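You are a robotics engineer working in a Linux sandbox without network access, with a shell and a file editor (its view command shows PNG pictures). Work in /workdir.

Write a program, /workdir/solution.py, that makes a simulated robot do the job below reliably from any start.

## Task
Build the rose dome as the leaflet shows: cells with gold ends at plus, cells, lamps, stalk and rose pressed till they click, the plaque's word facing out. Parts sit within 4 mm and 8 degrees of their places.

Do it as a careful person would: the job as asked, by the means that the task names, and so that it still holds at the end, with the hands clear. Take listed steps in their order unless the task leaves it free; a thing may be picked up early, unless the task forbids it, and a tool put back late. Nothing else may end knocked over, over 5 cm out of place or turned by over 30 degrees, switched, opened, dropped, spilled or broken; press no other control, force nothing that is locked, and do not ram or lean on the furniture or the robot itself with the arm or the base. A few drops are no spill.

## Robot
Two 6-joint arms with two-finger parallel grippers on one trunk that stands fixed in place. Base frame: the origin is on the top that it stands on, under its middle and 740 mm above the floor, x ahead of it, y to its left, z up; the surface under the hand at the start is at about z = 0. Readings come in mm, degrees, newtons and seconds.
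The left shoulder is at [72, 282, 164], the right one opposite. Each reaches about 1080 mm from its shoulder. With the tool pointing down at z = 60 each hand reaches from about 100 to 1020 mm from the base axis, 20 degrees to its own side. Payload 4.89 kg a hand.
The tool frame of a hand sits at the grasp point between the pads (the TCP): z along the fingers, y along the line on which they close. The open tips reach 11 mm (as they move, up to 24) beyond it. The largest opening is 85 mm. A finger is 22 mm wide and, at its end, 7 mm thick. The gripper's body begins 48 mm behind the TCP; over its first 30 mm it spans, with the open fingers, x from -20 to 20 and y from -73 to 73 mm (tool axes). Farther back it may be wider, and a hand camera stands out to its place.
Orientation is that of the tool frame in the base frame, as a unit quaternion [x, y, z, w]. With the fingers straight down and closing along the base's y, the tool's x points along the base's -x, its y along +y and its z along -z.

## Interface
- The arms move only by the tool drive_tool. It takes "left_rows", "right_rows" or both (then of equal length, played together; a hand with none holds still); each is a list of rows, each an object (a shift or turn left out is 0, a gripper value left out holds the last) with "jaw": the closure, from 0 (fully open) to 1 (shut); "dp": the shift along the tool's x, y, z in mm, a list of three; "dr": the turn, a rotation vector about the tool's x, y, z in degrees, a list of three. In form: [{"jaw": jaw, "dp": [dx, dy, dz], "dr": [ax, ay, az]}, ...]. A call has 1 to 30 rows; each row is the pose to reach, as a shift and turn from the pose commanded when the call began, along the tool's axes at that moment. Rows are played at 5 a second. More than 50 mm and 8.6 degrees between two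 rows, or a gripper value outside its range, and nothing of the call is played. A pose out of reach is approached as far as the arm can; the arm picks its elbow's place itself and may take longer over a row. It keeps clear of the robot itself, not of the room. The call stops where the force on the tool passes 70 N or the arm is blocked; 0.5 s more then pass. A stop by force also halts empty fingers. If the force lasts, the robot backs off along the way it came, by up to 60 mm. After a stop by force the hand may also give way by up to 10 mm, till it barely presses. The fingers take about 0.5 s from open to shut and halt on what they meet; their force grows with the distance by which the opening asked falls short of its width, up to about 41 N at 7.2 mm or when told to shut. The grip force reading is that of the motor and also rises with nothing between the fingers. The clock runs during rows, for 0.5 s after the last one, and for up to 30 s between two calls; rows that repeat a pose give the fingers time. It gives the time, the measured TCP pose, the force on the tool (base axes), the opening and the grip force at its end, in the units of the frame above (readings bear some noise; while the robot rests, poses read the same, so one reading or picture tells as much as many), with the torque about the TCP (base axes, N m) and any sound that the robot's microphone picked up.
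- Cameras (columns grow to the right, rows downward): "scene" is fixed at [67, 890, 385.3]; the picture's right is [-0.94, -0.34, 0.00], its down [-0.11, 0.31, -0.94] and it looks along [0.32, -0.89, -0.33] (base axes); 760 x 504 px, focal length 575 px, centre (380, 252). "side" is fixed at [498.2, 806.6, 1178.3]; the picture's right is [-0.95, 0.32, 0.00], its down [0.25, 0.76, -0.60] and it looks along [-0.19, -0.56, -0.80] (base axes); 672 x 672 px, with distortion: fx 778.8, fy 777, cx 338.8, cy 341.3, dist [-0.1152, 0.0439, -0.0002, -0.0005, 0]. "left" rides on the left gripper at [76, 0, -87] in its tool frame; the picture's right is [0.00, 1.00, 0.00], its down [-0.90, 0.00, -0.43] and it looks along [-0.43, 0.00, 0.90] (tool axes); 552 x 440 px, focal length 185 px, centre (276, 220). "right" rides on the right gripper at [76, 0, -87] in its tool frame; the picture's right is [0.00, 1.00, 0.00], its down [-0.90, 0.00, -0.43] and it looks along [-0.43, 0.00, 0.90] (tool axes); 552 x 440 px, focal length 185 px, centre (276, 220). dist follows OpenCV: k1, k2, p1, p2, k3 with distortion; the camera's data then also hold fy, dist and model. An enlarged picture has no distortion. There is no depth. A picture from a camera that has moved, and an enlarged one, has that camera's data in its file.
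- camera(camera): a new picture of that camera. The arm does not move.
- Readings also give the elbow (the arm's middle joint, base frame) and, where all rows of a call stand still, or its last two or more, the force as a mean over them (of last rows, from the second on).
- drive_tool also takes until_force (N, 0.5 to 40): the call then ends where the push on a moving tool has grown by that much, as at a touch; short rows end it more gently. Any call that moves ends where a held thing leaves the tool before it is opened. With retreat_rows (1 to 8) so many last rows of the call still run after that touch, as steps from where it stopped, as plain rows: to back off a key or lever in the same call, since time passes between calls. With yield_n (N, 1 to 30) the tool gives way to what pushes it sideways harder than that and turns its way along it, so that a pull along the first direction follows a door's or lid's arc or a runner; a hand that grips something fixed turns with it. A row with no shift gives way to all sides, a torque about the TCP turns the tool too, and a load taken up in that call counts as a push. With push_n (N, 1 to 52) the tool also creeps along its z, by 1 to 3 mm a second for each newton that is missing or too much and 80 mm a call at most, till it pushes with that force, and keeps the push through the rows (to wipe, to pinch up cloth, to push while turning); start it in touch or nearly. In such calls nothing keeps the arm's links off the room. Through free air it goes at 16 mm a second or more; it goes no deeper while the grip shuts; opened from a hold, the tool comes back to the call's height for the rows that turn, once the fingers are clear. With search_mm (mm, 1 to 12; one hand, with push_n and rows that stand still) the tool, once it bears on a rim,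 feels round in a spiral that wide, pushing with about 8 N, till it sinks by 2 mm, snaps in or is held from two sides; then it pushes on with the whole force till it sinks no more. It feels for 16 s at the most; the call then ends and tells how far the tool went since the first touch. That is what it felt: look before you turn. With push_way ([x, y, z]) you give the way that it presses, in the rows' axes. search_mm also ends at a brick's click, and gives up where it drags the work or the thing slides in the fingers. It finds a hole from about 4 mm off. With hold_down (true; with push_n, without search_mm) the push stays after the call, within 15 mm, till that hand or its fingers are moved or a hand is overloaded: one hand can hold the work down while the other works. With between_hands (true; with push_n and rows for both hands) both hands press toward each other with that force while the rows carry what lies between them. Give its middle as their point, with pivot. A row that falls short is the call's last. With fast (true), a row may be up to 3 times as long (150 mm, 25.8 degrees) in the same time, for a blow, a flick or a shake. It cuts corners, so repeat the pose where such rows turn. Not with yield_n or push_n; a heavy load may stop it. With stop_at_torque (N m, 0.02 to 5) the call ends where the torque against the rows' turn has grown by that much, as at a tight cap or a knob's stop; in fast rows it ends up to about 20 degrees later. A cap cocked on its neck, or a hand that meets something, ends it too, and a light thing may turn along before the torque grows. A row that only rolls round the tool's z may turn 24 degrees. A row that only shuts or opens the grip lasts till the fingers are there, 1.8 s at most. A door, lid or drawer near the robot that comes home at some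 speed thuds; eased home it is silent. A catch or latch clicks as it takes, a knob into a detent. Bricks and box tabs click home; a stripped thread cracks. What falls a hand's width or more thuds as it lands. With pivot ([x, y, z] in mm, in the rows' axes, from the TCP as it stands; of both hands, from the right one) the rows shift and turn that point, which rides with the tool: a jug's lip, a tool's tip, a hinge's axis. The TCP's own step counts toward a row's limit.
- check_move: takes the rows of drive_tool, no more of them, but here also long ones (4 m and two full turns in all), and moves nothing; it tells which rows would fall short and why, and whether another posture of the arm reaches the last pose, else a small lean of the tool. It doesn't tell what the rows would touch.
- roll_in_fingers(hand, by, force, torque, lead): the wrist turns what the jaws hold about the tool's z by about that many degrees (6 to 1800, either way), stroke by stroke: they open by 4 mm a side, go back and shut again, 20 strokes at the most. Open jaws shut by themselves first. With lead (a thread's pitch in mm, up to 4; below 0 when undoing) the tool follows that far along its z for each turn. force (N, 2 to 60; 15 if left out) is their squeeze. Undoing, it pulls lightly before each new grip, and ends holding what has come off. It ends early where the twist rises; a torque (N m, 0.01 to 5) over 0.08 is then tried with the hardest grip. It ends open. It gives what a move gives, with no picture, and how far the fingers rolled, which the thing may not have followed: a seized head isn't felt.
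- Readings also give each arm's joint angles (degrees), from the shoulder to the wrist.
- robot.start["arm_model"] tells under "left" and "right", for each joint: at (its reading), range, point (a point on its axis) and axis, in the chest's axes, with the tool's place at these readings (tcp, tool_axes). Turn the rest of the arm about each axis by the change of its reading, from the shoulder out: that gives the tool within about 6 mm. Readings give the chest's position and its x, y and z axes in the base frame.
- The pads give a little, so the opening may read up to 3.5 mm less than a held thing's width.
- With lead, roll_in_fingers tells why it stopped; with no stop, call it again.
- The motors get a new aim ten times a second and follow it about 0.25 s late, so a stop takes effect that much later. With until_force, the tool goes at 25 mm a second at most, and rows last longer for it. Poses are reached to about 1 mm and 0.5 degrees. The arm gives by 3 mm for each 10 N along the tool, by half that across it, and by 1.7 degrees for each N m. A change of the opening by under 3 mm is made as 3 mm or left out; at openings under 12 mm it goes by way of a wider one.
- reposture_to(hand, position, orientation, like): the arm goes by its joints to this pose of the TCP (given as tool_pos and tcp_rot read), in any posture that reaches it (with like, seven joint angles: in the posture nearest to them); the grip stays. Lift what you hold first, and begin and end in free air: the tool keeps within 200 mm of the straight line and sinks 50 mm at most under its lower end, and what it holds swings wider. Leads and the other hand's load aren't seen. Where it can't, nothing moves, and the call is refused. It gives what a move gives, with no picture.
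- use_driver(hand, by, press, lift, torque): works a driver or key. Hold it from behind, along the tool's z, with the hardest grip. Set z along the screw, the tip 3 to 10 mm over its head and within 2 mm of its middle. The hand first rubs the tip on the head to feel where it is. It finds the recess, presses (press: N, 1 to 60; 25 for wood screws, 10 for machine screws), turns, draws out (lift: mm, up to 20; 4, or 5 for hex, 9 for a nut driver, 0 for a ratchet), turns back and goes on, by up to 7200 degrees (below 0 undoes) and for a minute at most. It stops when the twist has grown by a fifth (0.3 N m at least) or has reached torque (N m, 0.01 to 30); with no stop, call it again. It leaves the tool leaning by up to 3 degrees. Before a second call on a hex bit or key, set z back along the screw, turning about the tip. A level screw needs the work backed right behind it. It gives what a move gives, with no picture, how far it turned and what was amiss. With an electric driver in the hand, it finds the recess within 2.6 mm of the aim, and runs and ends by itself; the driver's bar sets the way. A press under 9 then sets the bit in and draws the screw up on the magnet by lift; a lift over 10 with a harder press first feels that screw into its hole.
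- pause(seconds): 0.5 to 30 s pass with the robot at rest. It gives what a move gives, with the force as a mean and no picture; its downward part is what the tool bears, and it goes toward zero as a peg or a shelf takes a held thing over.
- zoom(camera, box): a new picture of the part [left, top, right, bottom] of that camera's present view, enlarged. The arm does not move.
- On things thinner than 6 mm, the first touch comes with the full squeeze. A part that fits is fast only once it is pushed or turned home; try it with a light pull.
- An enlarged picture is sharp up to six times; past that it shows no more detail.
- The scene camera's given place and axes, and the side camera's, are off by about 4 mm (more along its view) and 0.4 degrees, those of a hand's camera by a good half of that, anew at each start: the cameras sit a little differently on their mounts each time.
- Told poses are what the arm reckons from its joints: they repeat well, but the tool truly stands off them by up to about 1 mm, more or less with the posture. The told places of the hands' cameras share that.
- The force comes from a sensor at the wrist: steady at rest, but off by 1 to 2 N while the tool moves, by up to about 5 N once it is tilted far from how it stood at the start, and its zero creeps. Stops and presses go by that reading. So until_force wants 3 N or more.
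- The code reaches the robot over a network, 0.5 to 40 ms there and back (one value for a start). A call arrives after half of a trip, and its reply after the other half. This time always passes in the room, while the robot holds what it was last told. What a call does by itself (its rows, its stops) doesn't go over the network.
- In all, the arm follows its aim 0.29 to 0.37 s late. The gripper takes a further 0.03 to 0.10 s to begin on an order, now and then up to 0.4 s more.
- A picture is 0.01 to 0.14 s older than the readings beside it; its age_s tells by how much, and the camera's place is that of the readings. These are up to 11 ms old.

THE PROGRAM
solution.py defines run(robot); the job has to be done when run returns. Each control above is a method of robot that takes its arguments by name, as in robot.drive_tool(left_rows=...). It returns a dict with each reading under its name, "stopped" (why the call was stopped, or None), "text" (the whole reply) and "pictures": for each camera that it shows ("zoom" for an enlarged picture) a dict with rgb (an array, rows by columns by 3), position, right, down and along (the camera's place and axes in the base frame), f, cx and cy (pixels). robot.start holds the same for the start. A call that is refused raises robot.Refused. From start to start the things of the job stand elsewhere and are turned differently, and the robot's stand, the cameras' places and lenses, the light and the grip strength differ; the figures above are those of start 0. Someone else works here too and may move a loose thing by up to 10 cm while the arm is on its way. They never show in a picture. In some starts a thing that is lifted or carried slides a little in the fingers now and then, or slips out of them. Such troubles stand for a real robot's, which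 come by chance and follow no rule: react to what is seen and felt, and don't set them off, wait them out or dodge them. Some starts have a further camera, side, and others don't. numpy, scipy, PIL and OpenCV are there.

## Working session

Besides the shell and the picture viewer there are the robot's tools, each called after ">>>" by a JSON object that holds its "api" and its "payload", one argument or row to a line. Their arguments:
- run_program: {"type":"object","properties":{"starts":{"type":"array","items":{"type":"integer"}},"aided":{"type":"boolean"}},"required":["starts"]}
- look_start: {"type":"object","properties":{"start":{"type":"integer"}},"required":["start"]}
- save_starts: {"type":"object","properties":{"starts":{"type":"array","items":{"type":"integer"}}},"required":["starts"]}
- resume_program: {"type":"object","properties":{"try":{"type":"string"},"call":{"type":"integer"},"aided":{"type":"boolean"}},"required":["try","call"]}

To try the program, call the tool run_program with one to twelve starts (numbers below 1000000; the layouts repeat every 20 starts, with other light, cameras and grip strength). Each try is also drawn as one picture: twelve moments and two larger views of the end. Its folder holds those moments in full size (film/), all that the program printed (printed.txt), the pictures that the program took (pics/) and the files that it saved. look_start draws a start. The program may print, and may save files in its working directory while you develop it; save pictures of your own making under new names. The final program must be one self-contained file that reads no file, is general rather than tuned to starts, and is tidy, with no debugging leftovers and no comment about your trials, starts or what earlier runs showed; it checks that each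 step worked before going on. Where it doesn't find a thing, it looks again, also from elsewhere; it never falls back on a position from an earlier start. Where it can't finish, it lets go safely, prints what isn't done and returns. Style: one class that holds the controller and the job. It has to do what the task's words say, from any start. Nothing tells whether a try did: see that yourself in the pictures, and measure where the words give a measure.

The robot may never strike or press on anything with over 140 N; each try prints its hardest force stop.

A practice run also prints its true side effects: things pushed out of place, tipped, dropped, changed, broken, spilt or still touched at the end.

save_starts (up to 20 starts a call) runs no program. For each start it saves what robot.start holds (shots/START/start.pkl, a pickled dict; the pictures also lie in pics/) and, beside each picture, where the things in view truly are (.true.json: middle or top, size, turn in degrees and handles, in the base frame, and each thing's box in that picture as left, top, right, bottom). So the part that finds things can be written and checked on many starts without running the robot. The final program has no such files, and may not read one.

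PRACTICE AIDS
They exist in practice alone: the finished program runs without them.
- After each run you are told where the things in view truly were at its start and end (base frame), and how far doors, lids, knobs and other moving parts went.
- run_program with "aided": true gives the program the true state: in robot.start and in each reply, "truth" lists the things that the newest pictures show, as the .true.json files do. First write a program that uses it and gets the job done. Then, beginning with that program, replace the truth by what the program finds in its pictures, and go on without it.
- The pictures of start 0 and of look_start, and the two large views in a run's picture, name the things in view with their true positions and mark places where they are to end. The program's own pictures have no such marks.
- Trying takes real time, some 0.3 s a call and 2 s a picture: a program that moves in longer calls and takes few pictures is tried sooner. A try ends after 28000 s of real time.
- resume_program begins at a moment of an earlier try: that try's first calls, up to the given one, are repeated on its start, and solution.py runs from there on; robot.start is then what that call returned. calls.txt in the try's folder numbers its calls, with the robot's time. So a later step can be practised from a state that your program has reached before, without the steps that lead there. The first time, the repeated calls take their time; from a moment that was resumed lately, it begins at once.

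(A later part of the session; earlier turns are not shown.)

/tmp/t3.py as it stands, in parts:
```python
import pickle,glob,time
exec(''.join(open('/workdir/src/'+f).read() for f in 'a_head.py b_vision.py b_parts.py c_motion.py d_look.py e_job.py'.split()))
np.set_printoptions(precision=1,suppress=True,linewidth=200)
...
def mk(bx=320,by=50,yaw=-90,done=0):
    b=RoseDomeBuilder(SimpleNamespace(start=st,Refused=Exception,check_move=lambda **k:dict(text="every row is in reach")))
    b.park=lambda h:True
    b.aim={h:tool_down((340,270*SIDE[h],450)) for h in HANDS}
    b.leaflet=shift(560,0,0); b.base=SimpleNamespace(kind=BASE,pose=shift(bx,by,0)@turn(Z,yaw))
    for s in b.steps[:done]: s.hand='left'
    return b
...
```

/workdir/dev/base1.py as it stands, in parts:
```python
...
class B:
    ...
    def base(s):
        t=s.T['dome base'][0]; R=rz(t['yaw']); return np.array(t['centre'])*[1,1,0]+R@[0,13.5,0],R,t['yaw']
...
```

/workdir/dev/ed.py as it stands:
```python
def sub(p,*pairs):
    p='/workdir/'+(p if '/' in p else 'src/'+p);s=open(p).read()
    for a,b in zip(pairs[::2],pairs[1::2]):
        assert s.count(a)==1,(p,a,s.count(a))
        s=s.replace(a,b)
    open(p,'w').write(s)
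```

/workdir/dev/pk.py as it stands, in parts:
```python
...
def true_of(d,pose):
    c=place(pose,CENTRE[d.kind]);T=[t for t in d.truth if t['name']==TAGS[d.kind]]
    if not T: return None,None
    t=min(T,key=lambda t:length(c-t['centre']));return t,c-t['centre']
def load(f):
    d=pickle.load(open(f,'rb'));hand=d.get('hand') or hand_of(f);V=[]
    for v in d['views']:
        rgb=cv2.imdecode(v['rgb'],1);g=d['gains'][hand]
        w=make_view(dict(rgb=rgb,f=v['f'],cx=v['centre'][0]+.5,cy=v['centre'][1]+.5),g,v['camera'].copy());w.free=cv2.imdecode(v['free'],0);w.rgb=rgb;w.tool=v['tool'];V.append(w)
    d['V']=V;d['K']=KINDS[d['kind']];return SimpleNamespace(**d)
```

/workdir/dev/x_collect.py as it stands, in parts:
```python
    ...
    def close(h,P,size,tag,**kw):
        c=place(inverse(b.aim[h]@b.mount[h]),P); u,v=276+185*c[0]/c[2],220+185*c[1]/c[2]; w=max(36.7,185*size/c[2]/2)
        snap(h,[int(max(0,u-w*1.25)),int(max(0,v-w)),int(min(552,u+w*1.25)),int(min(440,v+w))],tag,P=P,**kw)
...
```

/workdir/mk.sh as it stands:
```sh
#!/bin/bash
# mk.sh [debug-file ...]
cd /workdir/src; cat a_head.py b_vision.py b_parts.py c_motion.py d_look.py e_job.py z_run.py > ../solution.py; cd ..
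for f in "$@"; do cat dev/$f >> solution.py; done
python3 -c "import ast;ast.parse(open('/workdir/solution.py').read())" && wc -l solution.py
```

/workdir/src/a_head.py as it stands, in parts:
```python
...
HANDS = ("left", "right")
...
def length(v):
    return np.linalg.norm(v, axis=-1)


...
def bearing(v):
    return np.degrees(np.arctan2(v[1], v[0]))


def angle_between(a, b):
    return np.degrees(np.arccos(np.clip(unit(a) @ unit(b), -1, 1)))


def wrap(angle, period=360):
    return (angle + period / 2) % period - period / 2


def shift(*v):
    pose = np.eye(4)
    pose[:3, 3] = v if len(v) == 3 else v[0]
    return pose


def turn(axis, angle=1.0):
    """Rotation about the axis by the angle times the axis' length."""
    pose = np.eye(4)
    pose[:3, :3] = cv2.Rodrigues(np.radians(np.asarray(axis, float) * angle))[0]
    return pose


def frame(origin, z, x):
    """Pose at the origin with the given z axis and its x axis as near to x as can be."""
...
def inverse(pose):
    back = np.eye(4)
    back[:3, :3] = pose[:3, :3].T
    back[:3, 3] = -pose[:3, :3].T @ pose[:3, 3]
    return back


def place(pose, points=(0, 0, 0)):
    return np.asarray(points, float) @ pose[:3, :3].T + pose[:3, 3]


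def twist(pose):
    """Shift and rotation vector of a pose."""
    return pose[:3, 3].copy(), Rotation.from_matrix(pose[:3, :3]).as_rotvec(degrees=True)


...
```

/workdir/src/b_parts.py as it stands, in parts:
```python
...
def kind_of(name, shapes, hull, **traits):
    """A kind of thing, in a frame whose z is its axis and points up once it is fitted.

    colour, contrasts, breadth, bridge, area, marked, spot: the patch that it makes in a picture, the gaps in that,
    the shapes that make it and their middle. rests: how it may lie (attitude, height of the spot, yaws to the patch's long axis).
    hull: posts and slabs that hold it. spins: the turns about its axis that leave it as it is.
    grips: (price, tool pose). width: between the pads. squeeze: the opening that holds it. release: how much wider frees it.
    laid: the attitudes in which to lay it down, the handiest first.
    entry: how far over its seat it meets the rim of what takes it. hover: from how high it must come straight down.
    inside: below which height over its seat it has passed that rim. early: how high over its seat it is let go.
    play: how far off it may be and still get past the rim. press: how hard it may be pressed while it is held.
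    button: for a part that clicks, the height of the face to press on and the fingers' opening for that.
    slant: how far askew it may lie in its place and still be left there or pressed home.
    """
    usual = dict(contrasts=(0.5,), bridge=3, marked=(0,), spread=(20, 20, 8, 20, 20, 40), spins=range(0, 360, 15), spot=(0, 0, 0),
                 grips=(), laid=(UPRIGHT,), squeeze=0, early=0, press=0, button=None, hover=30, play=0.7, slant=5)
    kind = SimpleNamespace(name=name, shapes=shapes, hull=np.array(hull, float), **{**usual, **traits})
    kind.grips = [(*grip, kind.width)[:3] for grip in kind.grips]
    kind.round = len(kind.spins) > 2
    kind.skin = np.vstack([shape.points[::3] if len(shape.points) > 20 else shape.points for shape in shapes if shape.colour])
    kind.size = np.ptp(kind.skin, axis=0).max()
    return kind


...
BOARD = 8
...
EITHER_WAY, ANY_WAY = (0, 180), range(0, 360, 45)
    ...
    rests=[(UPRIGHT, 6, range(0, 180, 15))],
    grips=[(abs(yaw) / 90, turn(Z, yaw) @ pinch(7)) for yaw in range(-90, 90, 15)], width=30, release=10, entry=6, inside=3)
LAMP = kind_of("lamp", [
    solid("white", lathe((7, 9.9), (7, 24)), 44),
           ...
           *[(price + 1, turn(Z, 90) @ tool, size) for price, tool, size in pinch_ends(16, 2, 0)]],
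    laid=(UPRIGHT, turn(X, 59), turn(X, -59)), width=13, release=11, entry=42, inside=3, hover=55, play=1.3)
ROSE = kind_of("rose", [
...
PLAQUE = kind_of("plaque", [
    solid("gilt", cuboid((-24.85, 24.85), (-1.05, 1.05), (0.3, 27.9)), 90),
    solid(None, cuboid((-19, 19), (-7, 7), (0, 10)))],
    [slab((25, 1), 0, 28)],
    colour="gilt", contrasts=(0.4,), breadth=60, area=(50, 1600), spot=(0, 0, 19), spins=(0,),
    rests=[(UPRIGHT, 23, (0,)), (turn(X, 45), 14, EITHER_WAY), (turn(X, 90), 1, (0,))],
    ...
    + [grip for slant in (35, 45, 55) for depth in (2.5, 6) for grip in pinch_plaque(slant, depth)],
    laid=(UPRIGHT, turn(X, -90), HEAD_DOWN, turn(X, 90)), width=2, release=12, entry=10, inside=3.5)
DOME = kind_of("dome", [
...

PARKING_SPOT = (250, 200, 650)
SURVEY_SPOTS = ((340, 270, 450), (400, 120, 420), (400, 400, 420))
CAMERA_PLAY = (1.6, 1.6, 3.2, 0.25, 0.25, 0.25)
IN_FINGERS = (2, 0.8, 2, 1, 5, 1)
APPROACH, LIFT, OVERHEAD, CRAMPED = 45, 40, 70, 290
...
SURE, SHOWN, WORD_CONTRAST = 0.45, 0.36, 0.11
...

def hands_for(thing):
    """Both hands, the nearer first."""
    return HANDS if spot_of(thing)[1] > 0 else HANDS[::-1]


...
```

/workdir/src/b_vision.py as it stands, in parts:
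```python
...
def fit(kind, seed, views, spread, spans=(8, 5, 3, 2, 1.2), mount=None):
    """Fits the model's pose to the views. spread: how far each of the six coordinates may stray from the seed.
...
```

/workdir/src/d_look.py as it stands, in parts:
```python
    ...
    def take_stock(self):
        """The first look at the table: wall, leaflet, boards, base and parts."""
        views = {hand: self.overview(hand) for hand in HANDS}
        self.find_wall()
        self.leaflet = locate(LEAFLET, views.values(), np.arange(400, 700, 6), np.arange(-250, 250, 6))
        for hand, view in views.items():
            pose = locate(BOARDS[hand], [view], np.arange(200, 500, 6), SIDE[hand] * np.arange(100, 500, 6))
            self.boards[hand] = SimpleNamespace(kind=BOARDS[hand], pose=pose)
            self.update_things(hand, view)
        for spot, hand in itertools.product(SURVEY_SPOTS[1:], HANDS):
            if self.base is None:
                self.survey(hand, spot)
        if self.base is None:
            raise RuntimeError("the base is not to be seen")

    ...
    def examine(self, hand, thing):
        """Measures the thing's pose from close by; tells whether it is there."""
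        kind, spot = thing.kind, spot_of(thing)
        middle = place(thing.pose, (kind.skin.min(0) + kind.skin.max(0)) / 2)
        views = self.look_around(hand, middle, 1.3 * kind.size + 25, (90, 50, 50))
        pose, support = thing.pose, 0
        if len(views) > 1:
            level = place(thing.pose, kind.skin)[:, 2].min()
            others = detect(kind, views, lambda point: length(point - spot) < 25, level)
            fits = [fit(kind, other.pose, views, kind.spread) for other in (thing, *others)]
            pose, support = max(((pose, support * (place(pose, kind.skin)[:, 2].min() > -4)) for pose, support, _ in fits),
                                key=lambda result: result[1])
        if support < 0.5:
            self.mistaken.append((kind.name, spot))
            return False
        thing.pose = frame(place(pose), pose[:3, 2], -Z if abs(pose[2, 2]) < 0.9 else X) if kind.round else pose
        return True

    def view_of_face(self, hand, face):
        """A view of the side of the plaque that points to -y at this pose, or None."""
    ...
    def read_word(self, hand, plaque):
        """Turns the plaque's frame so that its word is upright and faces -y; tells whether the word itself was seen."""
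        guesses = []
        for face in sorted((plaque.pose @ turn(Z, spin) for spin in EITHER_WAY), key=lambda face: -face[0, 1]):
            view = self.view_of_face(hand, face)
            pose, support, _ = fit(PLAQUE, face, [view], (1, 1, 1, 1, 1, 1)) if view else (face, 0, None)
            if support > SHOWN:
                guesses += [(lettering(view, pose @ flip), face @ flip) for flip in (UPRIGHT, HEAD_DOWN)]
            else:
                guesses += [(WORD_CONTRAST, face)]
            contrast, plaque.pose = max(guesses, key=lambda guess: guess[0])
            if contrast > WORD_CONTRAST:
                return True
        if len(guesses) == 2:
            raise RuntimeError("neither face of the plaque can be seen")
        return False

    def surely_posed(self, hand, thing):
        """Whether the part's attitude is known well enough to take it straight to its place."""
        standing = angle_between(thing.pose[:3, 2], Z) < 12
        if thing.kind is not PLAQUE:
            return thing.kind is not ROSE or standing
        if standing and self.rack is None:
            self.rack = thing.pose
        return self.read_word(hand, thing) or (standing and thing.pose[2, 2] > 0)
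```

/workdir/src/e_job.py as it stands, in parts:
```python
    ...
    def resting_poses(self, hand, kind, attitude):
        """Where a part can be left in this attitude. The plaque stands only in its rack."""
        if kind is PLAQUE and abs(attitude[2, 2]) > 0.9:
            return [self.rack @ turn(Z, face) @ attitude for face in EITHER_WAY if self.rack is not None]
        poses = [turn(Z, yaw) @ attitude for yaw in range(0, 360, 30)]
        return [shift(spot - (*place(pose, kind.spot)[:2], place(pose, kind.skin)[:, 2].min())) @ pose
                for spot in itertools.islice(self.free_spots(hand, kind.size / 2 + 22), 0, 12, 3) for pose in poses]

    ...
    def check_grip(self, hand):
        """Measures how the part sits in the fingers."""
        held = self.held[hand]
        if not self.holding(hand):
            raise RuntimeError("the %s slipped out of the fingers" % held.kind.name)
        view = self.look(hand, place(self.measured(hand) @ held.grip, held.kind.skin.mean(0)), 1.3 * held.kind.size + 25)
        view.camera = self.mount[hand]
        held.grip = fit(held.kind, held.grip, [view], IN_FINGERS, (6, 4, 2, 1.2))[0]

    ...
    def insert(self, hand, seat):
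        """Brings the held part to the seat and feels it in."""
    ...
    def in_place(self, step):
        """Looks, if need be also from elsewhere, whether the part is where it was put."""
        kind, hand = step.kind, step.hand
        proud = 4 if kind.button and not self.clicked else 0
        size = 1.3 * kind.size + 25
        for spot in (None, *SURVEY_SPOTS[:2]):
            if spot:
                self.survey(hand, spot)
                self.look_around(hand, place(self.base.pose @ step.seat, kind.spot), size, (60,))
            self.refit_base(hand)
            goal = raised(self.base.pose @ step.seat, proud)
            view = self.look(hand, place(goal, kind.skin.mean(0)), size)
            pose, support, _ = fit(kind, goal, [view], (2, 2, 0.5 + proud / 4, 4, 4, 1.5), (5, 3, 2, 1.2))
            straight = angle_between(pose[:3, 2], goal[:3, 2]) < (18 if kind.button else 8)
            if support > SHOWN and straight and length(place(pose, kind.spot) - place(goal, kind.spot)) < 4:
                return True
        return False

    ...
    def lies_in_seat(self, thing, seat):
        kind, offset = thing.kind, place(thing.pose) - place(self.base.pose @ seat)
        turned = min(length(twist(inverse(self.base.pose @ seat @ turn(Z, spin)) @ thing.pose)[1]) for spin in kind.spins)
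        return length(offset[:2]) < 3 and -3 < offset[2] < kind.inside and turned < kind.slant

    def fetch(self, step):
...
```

View /tmp/a.png

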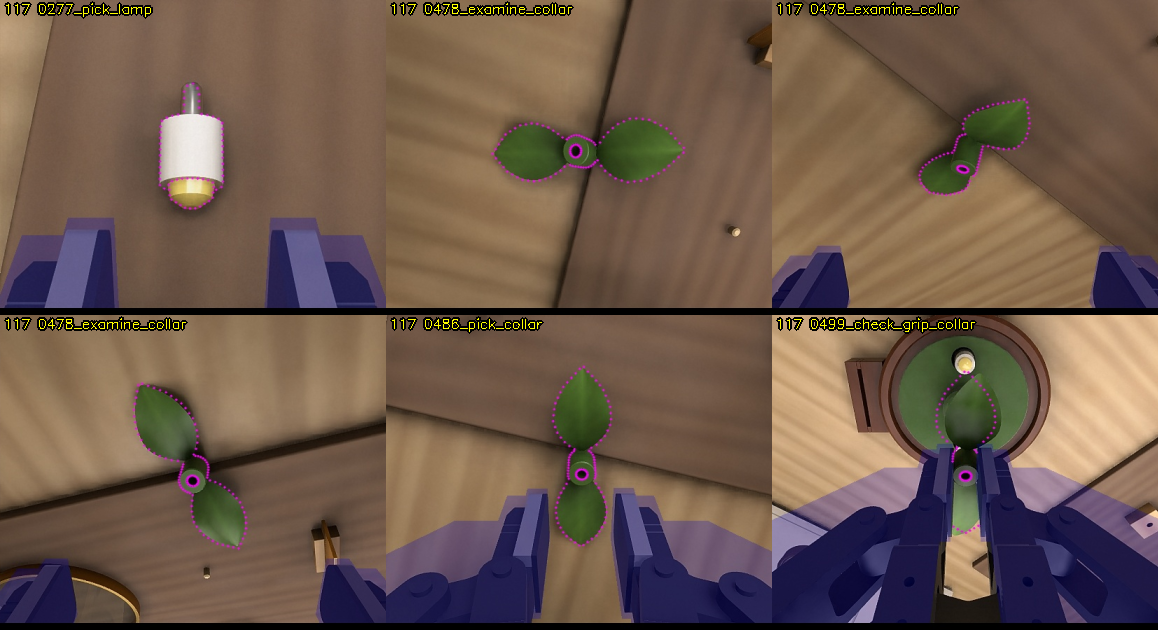

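```bash
cd /workdir; cat dev/pk.py; cat /tmp/reg.py
```

```text
import pickle,glob,sys
exec(''.join(open('/workdir/src/'+f).read() for f in ('a_head.py','b_vision.py','b_parts.py')))
np.set_printoptions(precision=1,suppress=True,linewidth=200)
KINDS={k.name:k for k in (BASE,*PARTS)}
TAGS = {"base": "dome base", "cell": "battery cell", "lamp": "lamp plug", "deck": "moss deck", "stalk": "rose stalk", "collar": "rose leaf collar", "rose": "velvet rose head", "plaque": "brass plaque", "dome": "clear dome"}
import re,functools
@functools.lru_cache(None)
def _hands(run): return {int(m[1]):m[2] for m in re.finditer(r'#(\d+) ([lr]) \[',open(run+'/log.txt').read())}
def hand_of(f):
    run,n=f.rsplit('/k',1);H=_hands(run);n=int(n[:4])
    k=min([k for k in H if k>n],default=max(H)) if 'examine' in f or 'face' in f else max(k for k in H if k<n)
    return {'l':'left','r':'right'}[H[k]]
CENTRE = {"base": (0, -13.5, 15), "cell": (0, 0, 0), "lamp": (0, 0, 14.5), "deck": (0, 0, 9), "stalk": (0, 0, 38), "collar": (0, 0, 8.5), "rose": (0, 0, 26.5), "plaque": (0, 0, 14), "dome": (0, 0, 80)}
def true_of(d,pose):
    c=place(pose,CENTRE[d.kind]);T=[t for t in d.truth if t['name']==TAGS[d.kind]]
    if not T: return None,None
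    t=min(T,key=lambda t:length(c-t['centre']));return t,c-t['centre']
def load(f):
    d=pickle.load(open(f,'rb'));hand=d.get('hand') or hand_of(f);V=[]
    for v in d['views']:
        rgb=cv2.imdecode(v['rgb'],1);g=d['gains'][hand]
        w=make_view(dict(rgb=rgb,f=v['f'],cx=v['centre'][0]+.5,cy=v['centre'][1]+.5),g,v['camera'].copy());w.free=cv2.imdecode(v['free'],0);w.rgb=rgb;w.tool=v['tool'];V.append(w)
    d['V']=V;d['K']=KINDS[d['kind']];return SimpleNamespace(**d)
import sys
src=sys.argv[1]
exec(open('/workdir/dev/pk.py').read().replace("'/workdir/src/'","'/workdir/%s/'"%src))
SP={'examine':None,'in_place':((2,2,.5,4,4,1.5),(5,3,2,1.2)),'pick':((1.2,1.2,.9,.5,.5,2),(4,2,1.2)),'check_grip':(IN_FINGERS,(6,4,2,1.2))}
for kind in sys.argv[2:]:
  for who in SP:
    R=[]
    for f in sorted(glob.glob('/workdir/runs/04[0145]*/k*_%s_%s.pkl'%(who,kind)))[:60]:
        d=load(f)
        pose,sup,_=fit(d.K,d.seed,d.V,d.K.spread) if who=='examine' else fit(d.K,d.seed,d.V,*SP[who])
        if who=='check_grip': pose=d.V[0].tool@pose
        T,e=true_of(d,pose)
        if T is not None and length(e)<4: R.append((sup,length(e[:2]),abs(e[2]),abs(wrap(angle_between(pose[:3,2],Z)-T['tilt'],180))))
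    R=np.array(R);print(src,kind,who,len(R),'sup min/med %.2f %.2f'%(R[:,0].min(),np.median(R[:,0])),'xy %.2f z %.2f tilt %.2f'%tuple(np.sqrt((R[:,1:3]**2).mean(0)).tolist()+[np.median(R[:,3])]))
```

```bash
cd /workdir; cat > /tmp/r2.py <<'EOF'
exec(open('/workdir/dev/pk.py').read())
for kind in ('collar','deck'):
  for who in ('check_grip','in_place'):
    fs=sorted(glob.glob('/workdir/runs/04[01458]*/k*_%s_%s.pkl'%(who,kind)))
    out={}
    for f in fs:
        d=load(f)
        for yawsp,spans in ((1,(6,4,2,1.2)),(6,(6,4,2,1.2)),(6,(8,6,4,2,1.2))):
            sp=(2,.8,2,1,5,yawsp) if who=='check_grip' else (2,2,.5,4,4,max(yawsp,1.5))
            pose,sup,_=fit(d.K,d.seed,d.V,sp,spans)
            if who=='check_grip': pose=d.V[0].tool@pose
            T,e=true_of(d,pose)
            if T is not None and length(e)<4: out.setdefault((yawsp,spans[0]),[]).append((sup,length(e[:2]),abs(wrap(bearing(pose[:3,0])-T['yaw'],180))))
    for k,R in out.items():
        R=np.array(R);print(kind,who,k,len(R),'sup min %.2f med %.2f xy rms %.2f max %.2f yaw rms %.2f top'%(R[:,0].min(),np.median(R[:,0]),np.sqrt((R[:,1]**2).mean()),R[:,1].max(),np.sqrt((R[:,2]**2).mean())),np.sort(R[:,2])[-4:])
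EOF
python3 /tmp/r2.py
```

```text
collar check_grip (1, 6) 25 sup min 0.44 med 0.78 xy rms 0.83 max 1.61 yaw rms 1.72 top [1.4 1.4 2.4 7.7]
collar check_grip (6, 6) 25 sup min 0.68 med 0.82 xy rms 0.81 max 1.60 yaw rms 0.44 top [0.6 0.6 0.8 1. ]
collar check_grip (6, 8) 25 sup min 0.67 med 0.79 xy rms 0.81 max 1.59 yaw rms 0.44 top [0.6 0.7 0.7 1. ]
collar in_place (1, 6) 26 sup min 0.28 med 0.68 xy rms 0.80 max 1.37 yaw rms 2.85 top [0.7 8.1 8.3 8.6]
collar in_place (6, 6) 26 sup min 0.63 med 0.68 xy rms 0.76 max 1.34 yaw rms 0.42 top [0.6 0.6 0.7 0.9]
collar in_place (6, 8) 26 sup min 0.63 med 0.68 xy rms 0.76 max 1.33 yaw rms 0.42 top [0.7 0.7 0.7 0.8]
deck check_grip (1, 6) 70 sup min 0.66 med 0.87 xy rms 0.79 max 1.47 yaw rms 0.88 top [0.7 0.8 4.1 5. ]
deck check_grip (6, 6) 70 sup min 0.81 med 0.87 xy rms 0.79 max 1.47 yaw rms 0.41 top [0.7 0.7 0.7 0.7]
deck check_grip (6, 8) 70 sup min 0.81 med 0.87 xy rms 0.79 max 1.47 yaw rms 0.41 top [0.7 0.7 0.7 0.8]
deck in_place (1, 6) 29 sup min 0.69 med 0.88 xy rms 0.72 max 1.36 yaw rms 0.47 top [0.8 0.8 0.9 1.1]
deck in_place (6, 6) 29 sup min 0.68 med 0.88 xy rms 0.73 max 1.36 yaw rms 0.66 top [1.  1.1 1.2 1.4]
deck in_place (6, 8) 29 sup min 0.69 med 0.87 xy rms 0.73 max 1.37 yaw rms 0.73 top [1.1 1.2 1.3 1.4]
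```

```bash
cd /workdir; cat > /tmp/r3.py <<'EOF'
exec(open('/workdir/dev/pk.py').read())
R=[]
for run in sorted(glob.glob('/workdir/runs/04[01458]*')):
    ex=sorted(glob.glob(run+'/k*_examine_plaque.pkl'));rw=sorted(glob.glob(run+'/k*_read_word_plaque.pkl'))
    for f in rw:
        n=int(f.split('/k')[-1][:4]);c=[e for e in ex if 0<n-int(e.split('/k')[-1][:4])<12]
        if not c: continue
        d,e=load(f),load(c[-1])
        p2,s,_=fit(PLAQUE,d.seed,e.V+d.V,PLAQUE.spread,(5,3,2,1.2))
        T,e0=true_of(d,d.seed);T,e1=true_of(d,p2)
        if T is None: continue
        ip=lambda p:np.degrees(np.arcsin(p[2,0]))
        print(run[-12:],len(e.V),'before',e0,'%.1f'%ip(d.seed),'after',e1,'%.1f'%ip(p2),'true tilt',T['tilt'],'sup %.2f'%s)
EOF
python3 /tmp/r3.py
```

```text
/045_start81 3 before [-0.6  0.1 -0.2] 0.1 after [-0.6 -0.  -0.4] 0.3 true tilt 0 sup 0.91
/045_start81 3 before [-1.   0.1 -0.4] 0.1 after [-0.9  0.1 -0.3] 0.1 true tilt 3 sup 0.95
/045_start81 3 before [-0.1  0.5  1.6] -0.9 after [-0.1  0.4  1.4] -1.0 true tilt 57 sup 0.68
/045_start81 3 before [-0.1  0.6  1.5] -0.7 after [0.  0.6 1.7] -0.7 true tilt 57 sup 0.71
/045_start81 3 before [-0.   0.1  0.7] -1.2 after [0.2 0.4 1.1] -1.1 true tilt 57 sup 0.69
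/045_start81 3 before [-0.   0.4  1.5] -1.0 after [-0.1  0.3  1.4] -1.2 true tilt 57 sup 0.69
/045_start88 3 before [ 0.7  0.8 -0.2] 0.1 after [ 0.7  0.9 -0.1] -0.0 true tilt 0 sup 0.86
/045_start88 3 before [-0.4 -0.6  0.3] -0.8 after [-0.3 -0.5  0.2] -0.3 true tilt 46 sup 0.80
/045_start88 3 before [-0.5 -0.5  0.2] -0.4 after [-0.3 -0.4  0.1] -0.5 true tilt 46 sup 0.80
/045_start88 3 before [-0.3 -0.6  0.1] 0.3 after [-0.3 -0.5  0.1] 0.5 true tilt 46 sup 0.84
/045_start96 3 before [-0.2  0.3 -0.6] -0.4 after [-0.3  0.3 -0. ] 0.0 true tilt 0 sup 0.86
/045_start96 3 before [ 0.6 -0.1 -0.3] -1.1 after [ 0.7 -0.2  0. ] -1.5 true tilt 47 sup 0.76
/045_start96 3 before [ 0.6 -0.3 -0.1] -0.3 after [ 0.6 -0.4  0. ] -0.4 true tilt 90 sup 0.91
/045_start96 3 before [ 0.5 -0.6 -0.4] -0.1 after [ 0.5 -0.6 -0.2] -0.4 true tilt 90 sup 0.86
/045_start97 3 before [ 0.6 -0.8 -1. ] 0.0 after [ 0.5 -0.9 -0.9] -0.0 true tilt 0 sup 0.91
/045_start97 3 before [-0.2 -0.1 -0.3] -13.2 after [-0.2 -0.1 -0.3] -13.1 true tilt 15 sup 0.46
/045_start97 3 before [-0.2 -0.1 -0.3] 13.2 after [-0.2 -0.1  0.4] 12.6 true tilt 15 sup 0.67
048_start109 3 before [-0.1  0.2 -0.2] 0.1 after [-0.1 -0.  -0.2] 0.0 true tilt 0 sup 0.90
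048_start110 3 before [ 0.3 -0.1 -0.1] -0.3 after [ 0.2 -0.3 -0.2] -0.3 true tilt 0 sup 0.84
048_start116 3 before [ 0.2  0.6 -1.2] 0.0 after [ 0.2  0.7 -0.9] -0.1 true tilt 0 sup 0.91
048_start117 3 before [-0.4  0.  -0.5] 0.1 after [-0.4 -0.  -0.4] 0.1 true tilt 0 sup 0.94
048_start118 3 before [-0.3 -0.2 -0.4] 0.4 after [-0.3 -0.4 -0.4] 0.3 true tilt 0 sup 0.92
048_start119 2 before [-0.1  1.4  2.2] 3.4 after [-0.2  0.3  0. ] -0.2 true tilt 0 sup 0.89
048_start119 2 before [-0.   0.9  1.2] 1.7 after [-0.3  0.2  0. ] -0.2 true tilt 4 sup 0.90
```

```bash
cd /workdir; python3 - <<'EOF'
import sys; sys.path.insert(0,'dev')
from ed import sub
sub('b_parts.py',
'''    slant: how far askew it may lie in its place and still be left there or pressed home.
''','''    slant: how far askew it may lie in its place and still be left there or pressed home.
    swivel: how far it may turn about the fingers' axis as they close.
''',
'play=0.7, slant=5)','play=0.7, slant=6, swivel=1)',
'width=30, release=10, entry=6, inside=3)','\n    width=30, release=10, entry=6, inside=3, swivel=6)',
'for yaw in range(-90, 90, 15)], \n','for yaw in range(-90, 90, 15)],\n',
'hover=55, play=1.3)','hover=55, play=1.3, swivel=6)',
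'width=2, release=12, entry=10, inside=3.5)','width=2, release=12, entry=10, inside=5, slant=8)',
'IN_FINGERS = (2, 0.8, 2, 1, 5, 1)','IN_FINGERS = (2, 0.8, 2, 1, 5)',
'''PARKING_SPOT =''','''RACK = shift(-105, -40, BOARD) @ turn(Z, 90)
PARKING_SPOT =''',
'''def hands_for(thing):''','''def askew(kind, pose, goal):
    """By what angle a part at this pose is turned from the goal."""
    if kind.round:
        return angle_between(pose[:3, 2], goal[:3, 2])
    return min(length(twist(inverse(goal @ turn(Z, spin)) @ pose)[1]) for spin in kind.spins)


def hands_for(thing):''')
sub('e_job.py',
'[view], IN_FINGERS, (6, 4, 2, 1.2))','[view], (*IN_FINGERS, held.kind.swivel), (6, 4, 2, 1.2))',
'''(2, 2, 0.5 + proud / 4, 4, 4, 1.5), (5, 3, 2, 1.2))
            straight = angle_between(pose[:3, 2], goal[:3, 2]) < (18 if kind.button else 8)
''','''(2, 2, 0.5 + proud / 4, 4, 4, kind.swivel), (5, 3, 2, 1.2))
            straight = askew(kind, pose, goal) < (18 if kind.button else kind.slant)
''',
'''        kind, offset = thing.kind, place(thing.pose) - place(self.base.pose @ seat)
        turned = min(length(twist(inverse(self.base.pose @ seat @ turn(Z, spin)) @ thing.pose)[1]) for spin in kind.spins)
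        return length(offset[:2]) < 3 and -3 < offset[2] < kind.inside and turned < kind.slant
''','''        kind, goal = thing.kind, self.base.pose @ seat
        offset = place(thing.pose) - place(goal)
        return length(offset[:2]) < 3 and -3 < offset[2] < kind.inside and askew(kind, thing.pose, goal) < kind.slant
''',
' for face in EITHER_WAY if self.rack is not None]',' for face in EITHER_WAY]')
sub('d_look.py',
'''        for spot, hand in itertools.product(SURVEY_SPOTS[1:], HANDS):
''','''        self.rack = self.boards["right"].pose @ RACK
        for spot, hand in itertools.product(SURVEY_SPOTS[1:], HANDS):
''',
'''if kind.round else pose
        return True''','''if kind.round else pose
        thing.views = views
        return True''',
'''            view = self.view_of_face(hand, face)
            pose, support, _ = fit(PLAQUE, face, [view], (1, 1, 1, 1, 1, 1)) if view else (face, 0, None)
            if support > SHOWN:
''','''            view = self.view_of_face(hand, face)
            pose, support, _ = fit(PLAQUE, face, [view], (1, 1, 1, 1, 1, 1)) if view else (face, 0, None)
            if support > SHOWN:
                face = fit(PLAQUE, face, plaque.views + [view], PLAQUE.spread, (5, 3, 2, 1.2))[0]
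''',
'''        if standing and self.rack is None:
            self.rack = thing.pose
        return self.read_word(hand, thing) or (standing and thing.pose[2, 2] > 0)''',
'''        word_seen = self.read_word(hand, thing)
        standing = standing and thing.pose[2, 2] > 0
        if standing and length(place(thing.pose) - place(self.rack)) < 8:
            self.rack = frame(place(thing.pose), Z, thing.pose[:3, 0])
        return word_seen or standing''')
EOF
sed -i 's/b.park=lambda h:True/b.park=lambda h:True; b.rack=shift(255,-380,8)@turn(Z,-91)/' /tmp/t3.py; grep -n "IN_FINGERS" /tmp/*.py dev/*.py | cut -c1-80; python3 /tmp/t4.py | tail -4
cat > /tmp/r4.py <<'EOF'
exec(open('/workdir/dev/pk.py').read())
for kind in ('dome','deck','collar','plaque'):
    R=[]
    for f in sorted(glob.glob('/workdir/runs/04[01458]*/k*_in_place_%s.pkl'%kind)):
        d=load(f)
        pose,sup,_=fit(d.K,d.seed,d.V,(2,2,.5,4,4,d.K.swivel),(5,3,2,1.2))
        R.append((round(float(askew(d.K,pose,d.seed)),1),round(sup,2)))
    print(kind,len(R),sorted(R)[-6:],sorted(r[1] for r in R)[:4])
EOF
python3 /tmp/r4.py
```

```text
/tmp/reg.py:4:SP={'examine':None,'in_place':((2,2,.5,4,4,1.5),(5,3,2,1.2)),'pick
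/tmp/sol_dbg.py:610:IN_FINGERS = (2, 0.8, 2, 1, 5, 1)
/tmp/sol_dbg.py:1180:        held.grip = fit(held.kind, held.grip, [view], IN_FI
flat2 l D[None] L[p4.2 st51 w50 op62 tilt35] 0.4s | r D[None] L[p4.1 st51 w50 op62 tilt35] 0.8s
   rest (array([ 255., -380.,    8.]), np.float64(0.0)) 0.22945761680603027
flat3 l D[None] L[p3.6 st49 w50 op62 tilt35] 0.3s | r D[None] L[p3.7 st49 w50 op62 tilt35] 0.8s
   rest (array([ 255., -380.,    8.]), np.float64(0.0)) 0.2349867820739746
dome 20 [(0.4, 0.82), (0.4, 0.84), (0.4, 0.85), (0.5, 0.56), (0.5, 0.69), (0.5, 0.81)] [0.56, 0.63, 0.65, 0.69]
deck 29 [(0.8, 0.88), (0.8, 0.88), (0.9, 0.87), (1.0, 0.87), (1.3, 0.85), (1.6, 0.9)] [0.69, 0.81, 0.84, 0.85]
collar 26 [(1.7, 0.64), (1.7, 0.68), (1.9, 0.71), (8.0, 0.65), (8.1, 0.59), (8.2, 0.67)] [0.59, 0.62, 0.63, 0.64]
plaque 20 [(4.8, 0.74), (5.0, 0.83), (5.0, 0.9), (5.3, 0.93), (6.4, 0.95), (7.0, 0.78)] [0.66, 0.68, 0.73, 0.74]
```

```bash
cd /workdir; ./mk.sh x_debug.py x_drop.py; cd /tmp/w_start1 && python3 -c "exec(open('/workdir/solution.py').read())"
```

```text
1698 solution.py
```

>>> {"api": "run_program", "payload": {
  "starts": [121,122,123,124,125],
  "aided": true
}}

```text
start 121: the program ran to its end; ended at 2120 s after 1729 calls; force stops 0; side effects: none; picture: runs/049_start121/film.png
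truly, at the start (base frame, mm): dome base middle [354.0, 51.0, 15.0], turned 114.0 degrees; moss deck middle [514.0, 370.0, 17.0], turned -87.0 degrees; rose leaf collar middle [343.0, -262.0, 17.0], turned -92.0 degrees; brass plaque middle [263.0, -265.0, 22.0], turned -92.0 degrees; clear dome middle [471.0, -268.0, 88.0], turned -132.0 degrees; battery cell middle [256.0, 410.0, 15.0], turned -96.0 degrees; battery cell middle [246.0, 320.0, 15.0], turned -96.0 degrees; lamp plug middle [356.0, 414.0, 15.0], turned -137.0 degrees; lamp plug middle [337.0, 263.0, 15.0], turned 119.0 degrees; rose stalk middle [347.0, -152.0, 48.0], turned -92.0 degrees; velvet rose head middle [126.0, -207.0, 27.0], turned -137.0 degrees; rose dome leaflet middle [640.0, 66.0, 133.0], turned -89.0 degrees; rose dome trimmings board middle [369.0, -228.0, 11.0], turned -92.0 degrees; rose dome parts board middle [359.0, 354.0, 10.0], turned -96.0 degrees
truly, at the end (base frame, mm): dome base middle [354.0, 51.0, 15.0], turned 114.0 degrees; moss deck middle [341.0, 46.0, 33.0], turned 113.0 degrees; rose leaf collar middle [342.0, 46.0, 63.0], turned -66.0 degrees; brass plaque middle [416.0, 80.0, 24.0], turned 117.0 degrees; clear dome middle [341.0, 46.0, 104.0], turned -90.0 degrees; battery cell middle [152.0, 385.0, 7.0], turned -84.0 degrees; battery cell middle [316.0, 34.0, 13.0], turned 115.0 degrees; lamp plug middle [327.0, 78.0, 35.0], turned 56.0 degrees; lamp plug middle [356.0, 12.0, 36.0], turned 27.0 degrees; rose stalk middle [342.0, 45.0, 57.0], turned -100.0 degrees; velvet rose head middle [342.0, 45.0, 111.0], turned -136.0 degrees

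start 122: the program ran to its end; ended at 1892 s after 1480 calls; force stops 0; side effects: none; picture: runs/049_start122/film.png
truly, at the start (base frame, mm): dome base middle [279.0, 108.0, 15.0], turned -100.0 degrees; moss deck middle [503.0, 457.0, 17.0], turned 136.0 degrees; rose leaf collar middle [317.0, -308.0, 9.0], turned -179.0 degrees; brass plaque middle [255.0, -220.0, 22.0], turned -90.0 degrees; clear dome middle [432.0, -133.0, 88.0], turned 170.0 degrees; battery cell middle [263.0, 428.0, 15.0], turned -90.0 degrees; battery cell middle [263.0, 338.0, 15.0], turned -90.0 degrees; lamp plug middle [402.0, 527.0, 7.0], turned 110.0 degrees; lamp plug middle [455.0, 241.0, 7.0], turned -178.0 degrees; rose stalk middle [335.0, -105.0, 48.0], turned -90.0 degrees; velvet rose head middle [118.0, -61.0, 27.0], turned 104.0 degrees; rose dome parts board middle [372.0, 383.0, 10.0], turned -90.0 degrees; rose dome leaflet middle [636.0, 57.0, 133.0], turned -90.0 degrees; rose dome trimmings board middle [360.0, -180.0, 11.0], turned -90.0 degrees
truly, at the end (base frame, mm): dome base middle [278.0, 107.0, 15.0], turned -100.0 degrees; moss deck middle [291.0, 106.0, 33.0], turned 80.0 degrees; rose leaf collar middle [403.0, -203.0, 18.0], turned 156.0 degrees; brass plaque middle [428.0, 173.0, 1.0], turned -2.0 degrees; clear dome middle [291.0, 105.0, 104.0], turned -161.0 degrees; battery cell middle [264.0, 110.0, 13.0], turned -101.0 degrees; battery cell middle [319.0, 100.0, 14.0], turned -101.0 degrees; lamp plug middle [285.0, 69.0, 36.0], turned -128.0 degrees; lamp plug middle [298.0, 140.0, 35.0], turned 115.0 degrees; rose stalk middle [291.0, 103.0, 57.0], turned -75.0 degrees; velvet rose head middle [290.0, 100.0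, 111.0], turned 41.0 degrees

start 123: the program ran to its end; ended at 2305 s after 1906 calls; force stops 0; side effects: none; picture: runs/049_start123/film.png
truly, at the start (base frame, mm): dome base middle [265.0, 89.0, 15.0], turned 36.0 degrees; moss deck middle [431.0, 309.0, 17.0], turned -177.0 degrees; rose leaf collar middle [291.0, -288.0, 17.0], turned -99.0 degrees; brass plaque middle [255.0, -270.0, 22.0], turned -90.0 degrees; clear dome middle [434.0, -309.0, 88.0], turned 9.0 degrees; battery cell middle [246.0, 443.0, 15.0], turned -100.0 degrees; battery cell middle [231.0, 354.0, 15.0], turned -100.0 degrees; lamp plug middle [294.0, 465.0, 15.0], turned 38.0 degrees; lamp plug middle [359.0, 393.0, 15.0], turned 66.0 degrees; rose stalk middle [335.0, -155.0, 48.0], turned -90.0 degrees; velvet rose head middle [182.0, -210.0, 27.0], turned -63.0 degrees; rose dome leaflet middle [632.0, -10.0, 133.0], turned -88.0 degrees; rose dome trimmings board middle [360.0, -230.0, 11.0], turned -90.0 degrees; rose dome parts board middle [346.0, 380.0, 10.0], turned -100.0 degrees
truly, at the end (base frame, mm): dome base middle [264.0, 91.0, 15.0], turned 36.0 degrees; moss deck middle [256.0, 102.0, 33.0], turned -144.0 degrees; rose leaf collar middle [258.0, 101.0, 64.0], turned 42.0 degrees; brass plaque middle [306.0, 33.0, 20.0], turned 36.0 degrees; clear dome middle [256.0, 103.0, 104.0], turned 59.0 degrees; battery cell middle [240.0, 125.0, 13.0], turned 36.0 degrees; battery cell middle [273.0, 79.0, 13.0], turned 36.0 degrees; lamp plug middle [285.0, 123.0, 35.0], turned 3.0 degrees; lamp plug middle [227.0, 81.0, 36.0], turned 133.0 degrees; rose stalk middle [258.0, 101.0, 59.0], turned -23.0 degrees; velvet rose head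 middle [261.0, 99.0, 115.0], turned -33.0 degrees

start 124: the program ran to its end; ended at 1640 s after 1254 calls; force stops 0; side effects: none; picture: runs/049_start124/film.png
truly, at the start (base frame, mm): dome base middle [255.0, 84.0, 15.0], turned -84.0 degrees; moss deck middle [401.0, 447.0, 17.0], turned 27.0 degrees; rose leaf collar middle [291.0, -349.0, 15.0], turned 113.0 degrees; brass plaque middle [221.0, -262.0, 22.0], turned -92.0 degrees; clear dome middle [423.0, -248.0, 88.0], turned 176.0 degrees; battery cell middle [251.0, 385.0, 15.0], turned -90.0 degrees; battery cell middle [251.0, 295.0, 15.0], turned -90.0 degrees; lamp plug middle [282.0, 400.0, 15.0], turned -117.0 degrees; lamp plug middle [512.0, 279.0, 15.0], turned -121.0 degrees; rose stalk middle [305.0, -149.0, 48.0], turned -92.0 degrees; velvet rose head middle [221.0, -182.0, 35.0], turned -40.0 degrees; rose dome leaflet middle [630.0, 33.0, 133.0], turned -90.0 degrees; rose dome parts board middle [360.0, 340.0, 10.0], turned -90.0 degrees; rose dome trimmings board middle [327.0, -225.0, 11.0], turned -92.0 degrees
truly, at the end (base frame, mm): dome base middle [255.0, 83.0, 15.0], turned -84.0 degrees; moss deck middle [269.0, 85.0, 33.0], turned -83.0 degrees; rose leaf collar middle [269.0, 83.0, 63.0], turned -83.0 degrees; brass plaque middle [184.0, 74.0, 20.0], turned -84.0 degrees; clear dome middle [268.0, 85.0, 104.0], turned -137.0 degrees; battery cell middle [241.0, 81.0, 14.0], turned -84.0 degrees; battery cell middle [296.0, 88.0, 13.0], turned -85.0 degrees; lamp plug middle [273.0, 49.0, 35.0], turned -55.0 degrees; lamp plug middle [265.0, 120.0, 35.0], turned -46.0 degrees; rose stalk middle [269.0, 84.0, 57.0], turned -31.0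 degrees; velvet rose head middle [269.0, 83.0, 111.0], turned -157.0 degrees

start 125: the program ran to its end; ended at 2059 s after 1725 calls; force stops 0; side effects: none; picture: runs/049_start125/film.png
truly, at the start (base frame, mm): dome base middle [326.0, -58.0, 15.0], turned 113.0 degrees; moss deck middle [414.0, 320.0, 17.0], turned -6.0 degrees; rose leaf collar middle [285.0, -365.0, 17.0], turned -90.0 degrees; clear dome middle [450.0, -379.0, 88.0], turned 6.0 degrees; battery cell middle [208.0, 281.0, 15.0], turned -92.0 degrees; battery cell middle [204.0, 191.0, 15.0], turned -92.0 degrees; lamp plug middle [398.0, 151.0, 15.0], turned -47.0 degrees; lamp plug middle [246.0, 333.0, 15.0], turned 66.0 degrees; rose stalk middle [285.0, -255.0, 48.0], turned -90.0 degrees; velvet rose head middle [103.0, -229.0, 27.0], turned 83.0 degrees; rose dome leaflet middle [585.0, -45.0, 133.0], turned -90.0 degrees; rose dome trimmings board middle [310.0, -330.0, 11.0], turned -90.0 degrees; rose dome parts board middle [314.0, 231.0, 10.0], turned -92.0 degrees
truly, at the end (base frame, mm): dome base middle [326.0, -58.0, 15.0], turned 113.0 degrees; moss deck middle [313.0, -65.0, 33.0], turned -68.0 degrees; rose leaf collar middle [314.0, -64.0, 63.0], turned 4.0 degrees; brass plaque middle [393.0, -30.0, 20.0], turned -67.0 degrees; clear dome middle [314.0, -63.0, 104.0], turned 66.0 degrees; battery cell middle [339.0, -52.0, 14.0], turned 113.0 degrees; battery cell middle [288.0, -74.0, 13.0], turned 114.0 degrees; lamp plug middle [300.0, -30.0, 36.0], turned -170.0 degrees; lamp plug middle [327.0, -96.0, 35.0], turned 25.0 degrees; rose stalk middle [314.0, -63.0, 57.0], turned -86.0 degrees; velvet rose head middle [314.0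, -63.0, 112.0], turned 45.0 degrees
```

```bash
cd /workdir; for s in 121 122 123 124 125; do echo "== $s"; grep -E "@@|PRINT" runs/049_start$s/log.txt | grep -v -E "on purpose|look back" | uniq -c | sed 's/  */ /g; s/PRINT Trying again: //' | cut -c1-130 | awk '/DROP/{d=$0; next} /@@ ok/{if(n)print; else c++; n=0; d=""; next} {if(d)print d; d=""; print; n=1} END{print c " clean"}'; done
```

```text
== 121
 1 the cell is no longer where it was
 1 @@ ok cell
 1 @@ DROP lift cell ['[-0.7 28.3 12.9] r28 tilt 3', '[386.6 35.5 6.9] r388 tilt 175']
 1 the cell is not where it seemed to be
 1 no cell is to be seen
 1 the cell is not where it seemed to be
 3 no cell is to be seen
 1 @@ FAILED the cell could not be fitted
 1 @@ left cell ['[-0.7 28.3 12.9] r28 tilt 3', '[386.6 35.5 6.9] r388 tilt 175']
 1 @@ ok deck
 1 the right hand was stopped: stopped in row 8 (right hand): the held thing left the tool; the commanded pose is
 1 @@ DROP rim plaque ['[ 0.4 -84.1 30.2] r84 tilt 16']
 5 the plaque can't be taken as it lies
 1 @@ FAILED the plaque could not be fitted
 1 @@ left plaque ['[ 0.7 -80.9 24.2] r81 tilt 58']
 1 @@ ok dome
 1 PRINT Not fitted: cell, plaque
5 clean
== 122
 1 @@ DROP carry collar ['[282.6 164. 17.9] r327 tilt 59']
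 5 the collar can't be taken as it lies
 1 @@ FAILED the collar could not be fitted
 1 @@ left collar ['[282.6 164. 17.9] r327 tilt 59']
 1 @@ ok rose
 1 the right hand was stopped: stopped in row 4 (right hand): the held thing left the tool; the commanded pose is
 1 the left hand was stopped: stopped in row 3 (left hand): the held thing left the tool; the commanded pose is n
 1 @@ DROP hover plaque ['[ -0.2 -77.4 24.3] r77 tilt 45']
 1 the left hand was stopped: stopped in row 4 (left hand): the held thing left the tool; the commanded pose is n
 1 @@ FAILED the plaque could not be fitted
 1 @@ left plaque ['[-90.6 121.8 1.3] r152 tilt 90']
 1 @@ ok dome
 1 PRINT Not fitted: collar, plaque
6 clean
== 123
 1 the fingers met something on their way to the lamp
 1 @@ DROP lift lamp ['[-35. -0.2 35.8] r35 tilt 0', '[201.9 -5.4 6.8] r202 tilt 90']
 1 the lamp is not where it seemed to be
 1 @@ ok lamp
 1 @@ DROP hover rose ['[ 11.9 4. 116.6] r13 tilt 32']
 6 no rose is to be seen
 1 @@ FAILED the rose could not be fitted
 1 @@ left rose ['[ 11.9 4. 116.6] r13 tilt 32']
 2 the right hand was stopped: stopped in row 5 (right hand): the held thing left the tool; the commanded pose is
 1 @@ ok plaque
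 1 PRINT Not fitted: rose
7 clean
== 124
 1 @@ DROP overhead rose ['[ -3.1 -16. 114.9] r16 tilt 38']
 1 the rose is not where it seemed to be
 1 @@ ok rose
 1 PRINT The rose dome is built.
9 clean
== 125
 1 @@ DROP overhead collar ['[ 0.2 2.1 96.9] r2 tilt 28']
 2 the collar is not where it seemed to be
 3 no collar is to be seen
 1 the collar is not where it seemed to be
 1 @@ FAILED the collar could not be fitted
 1 @@ left collar ['[-0. -1. 62.9] r1 tilt 0']
 1 @@ ok rose
 1 PRINT Not fitted: collar
8 clean
```

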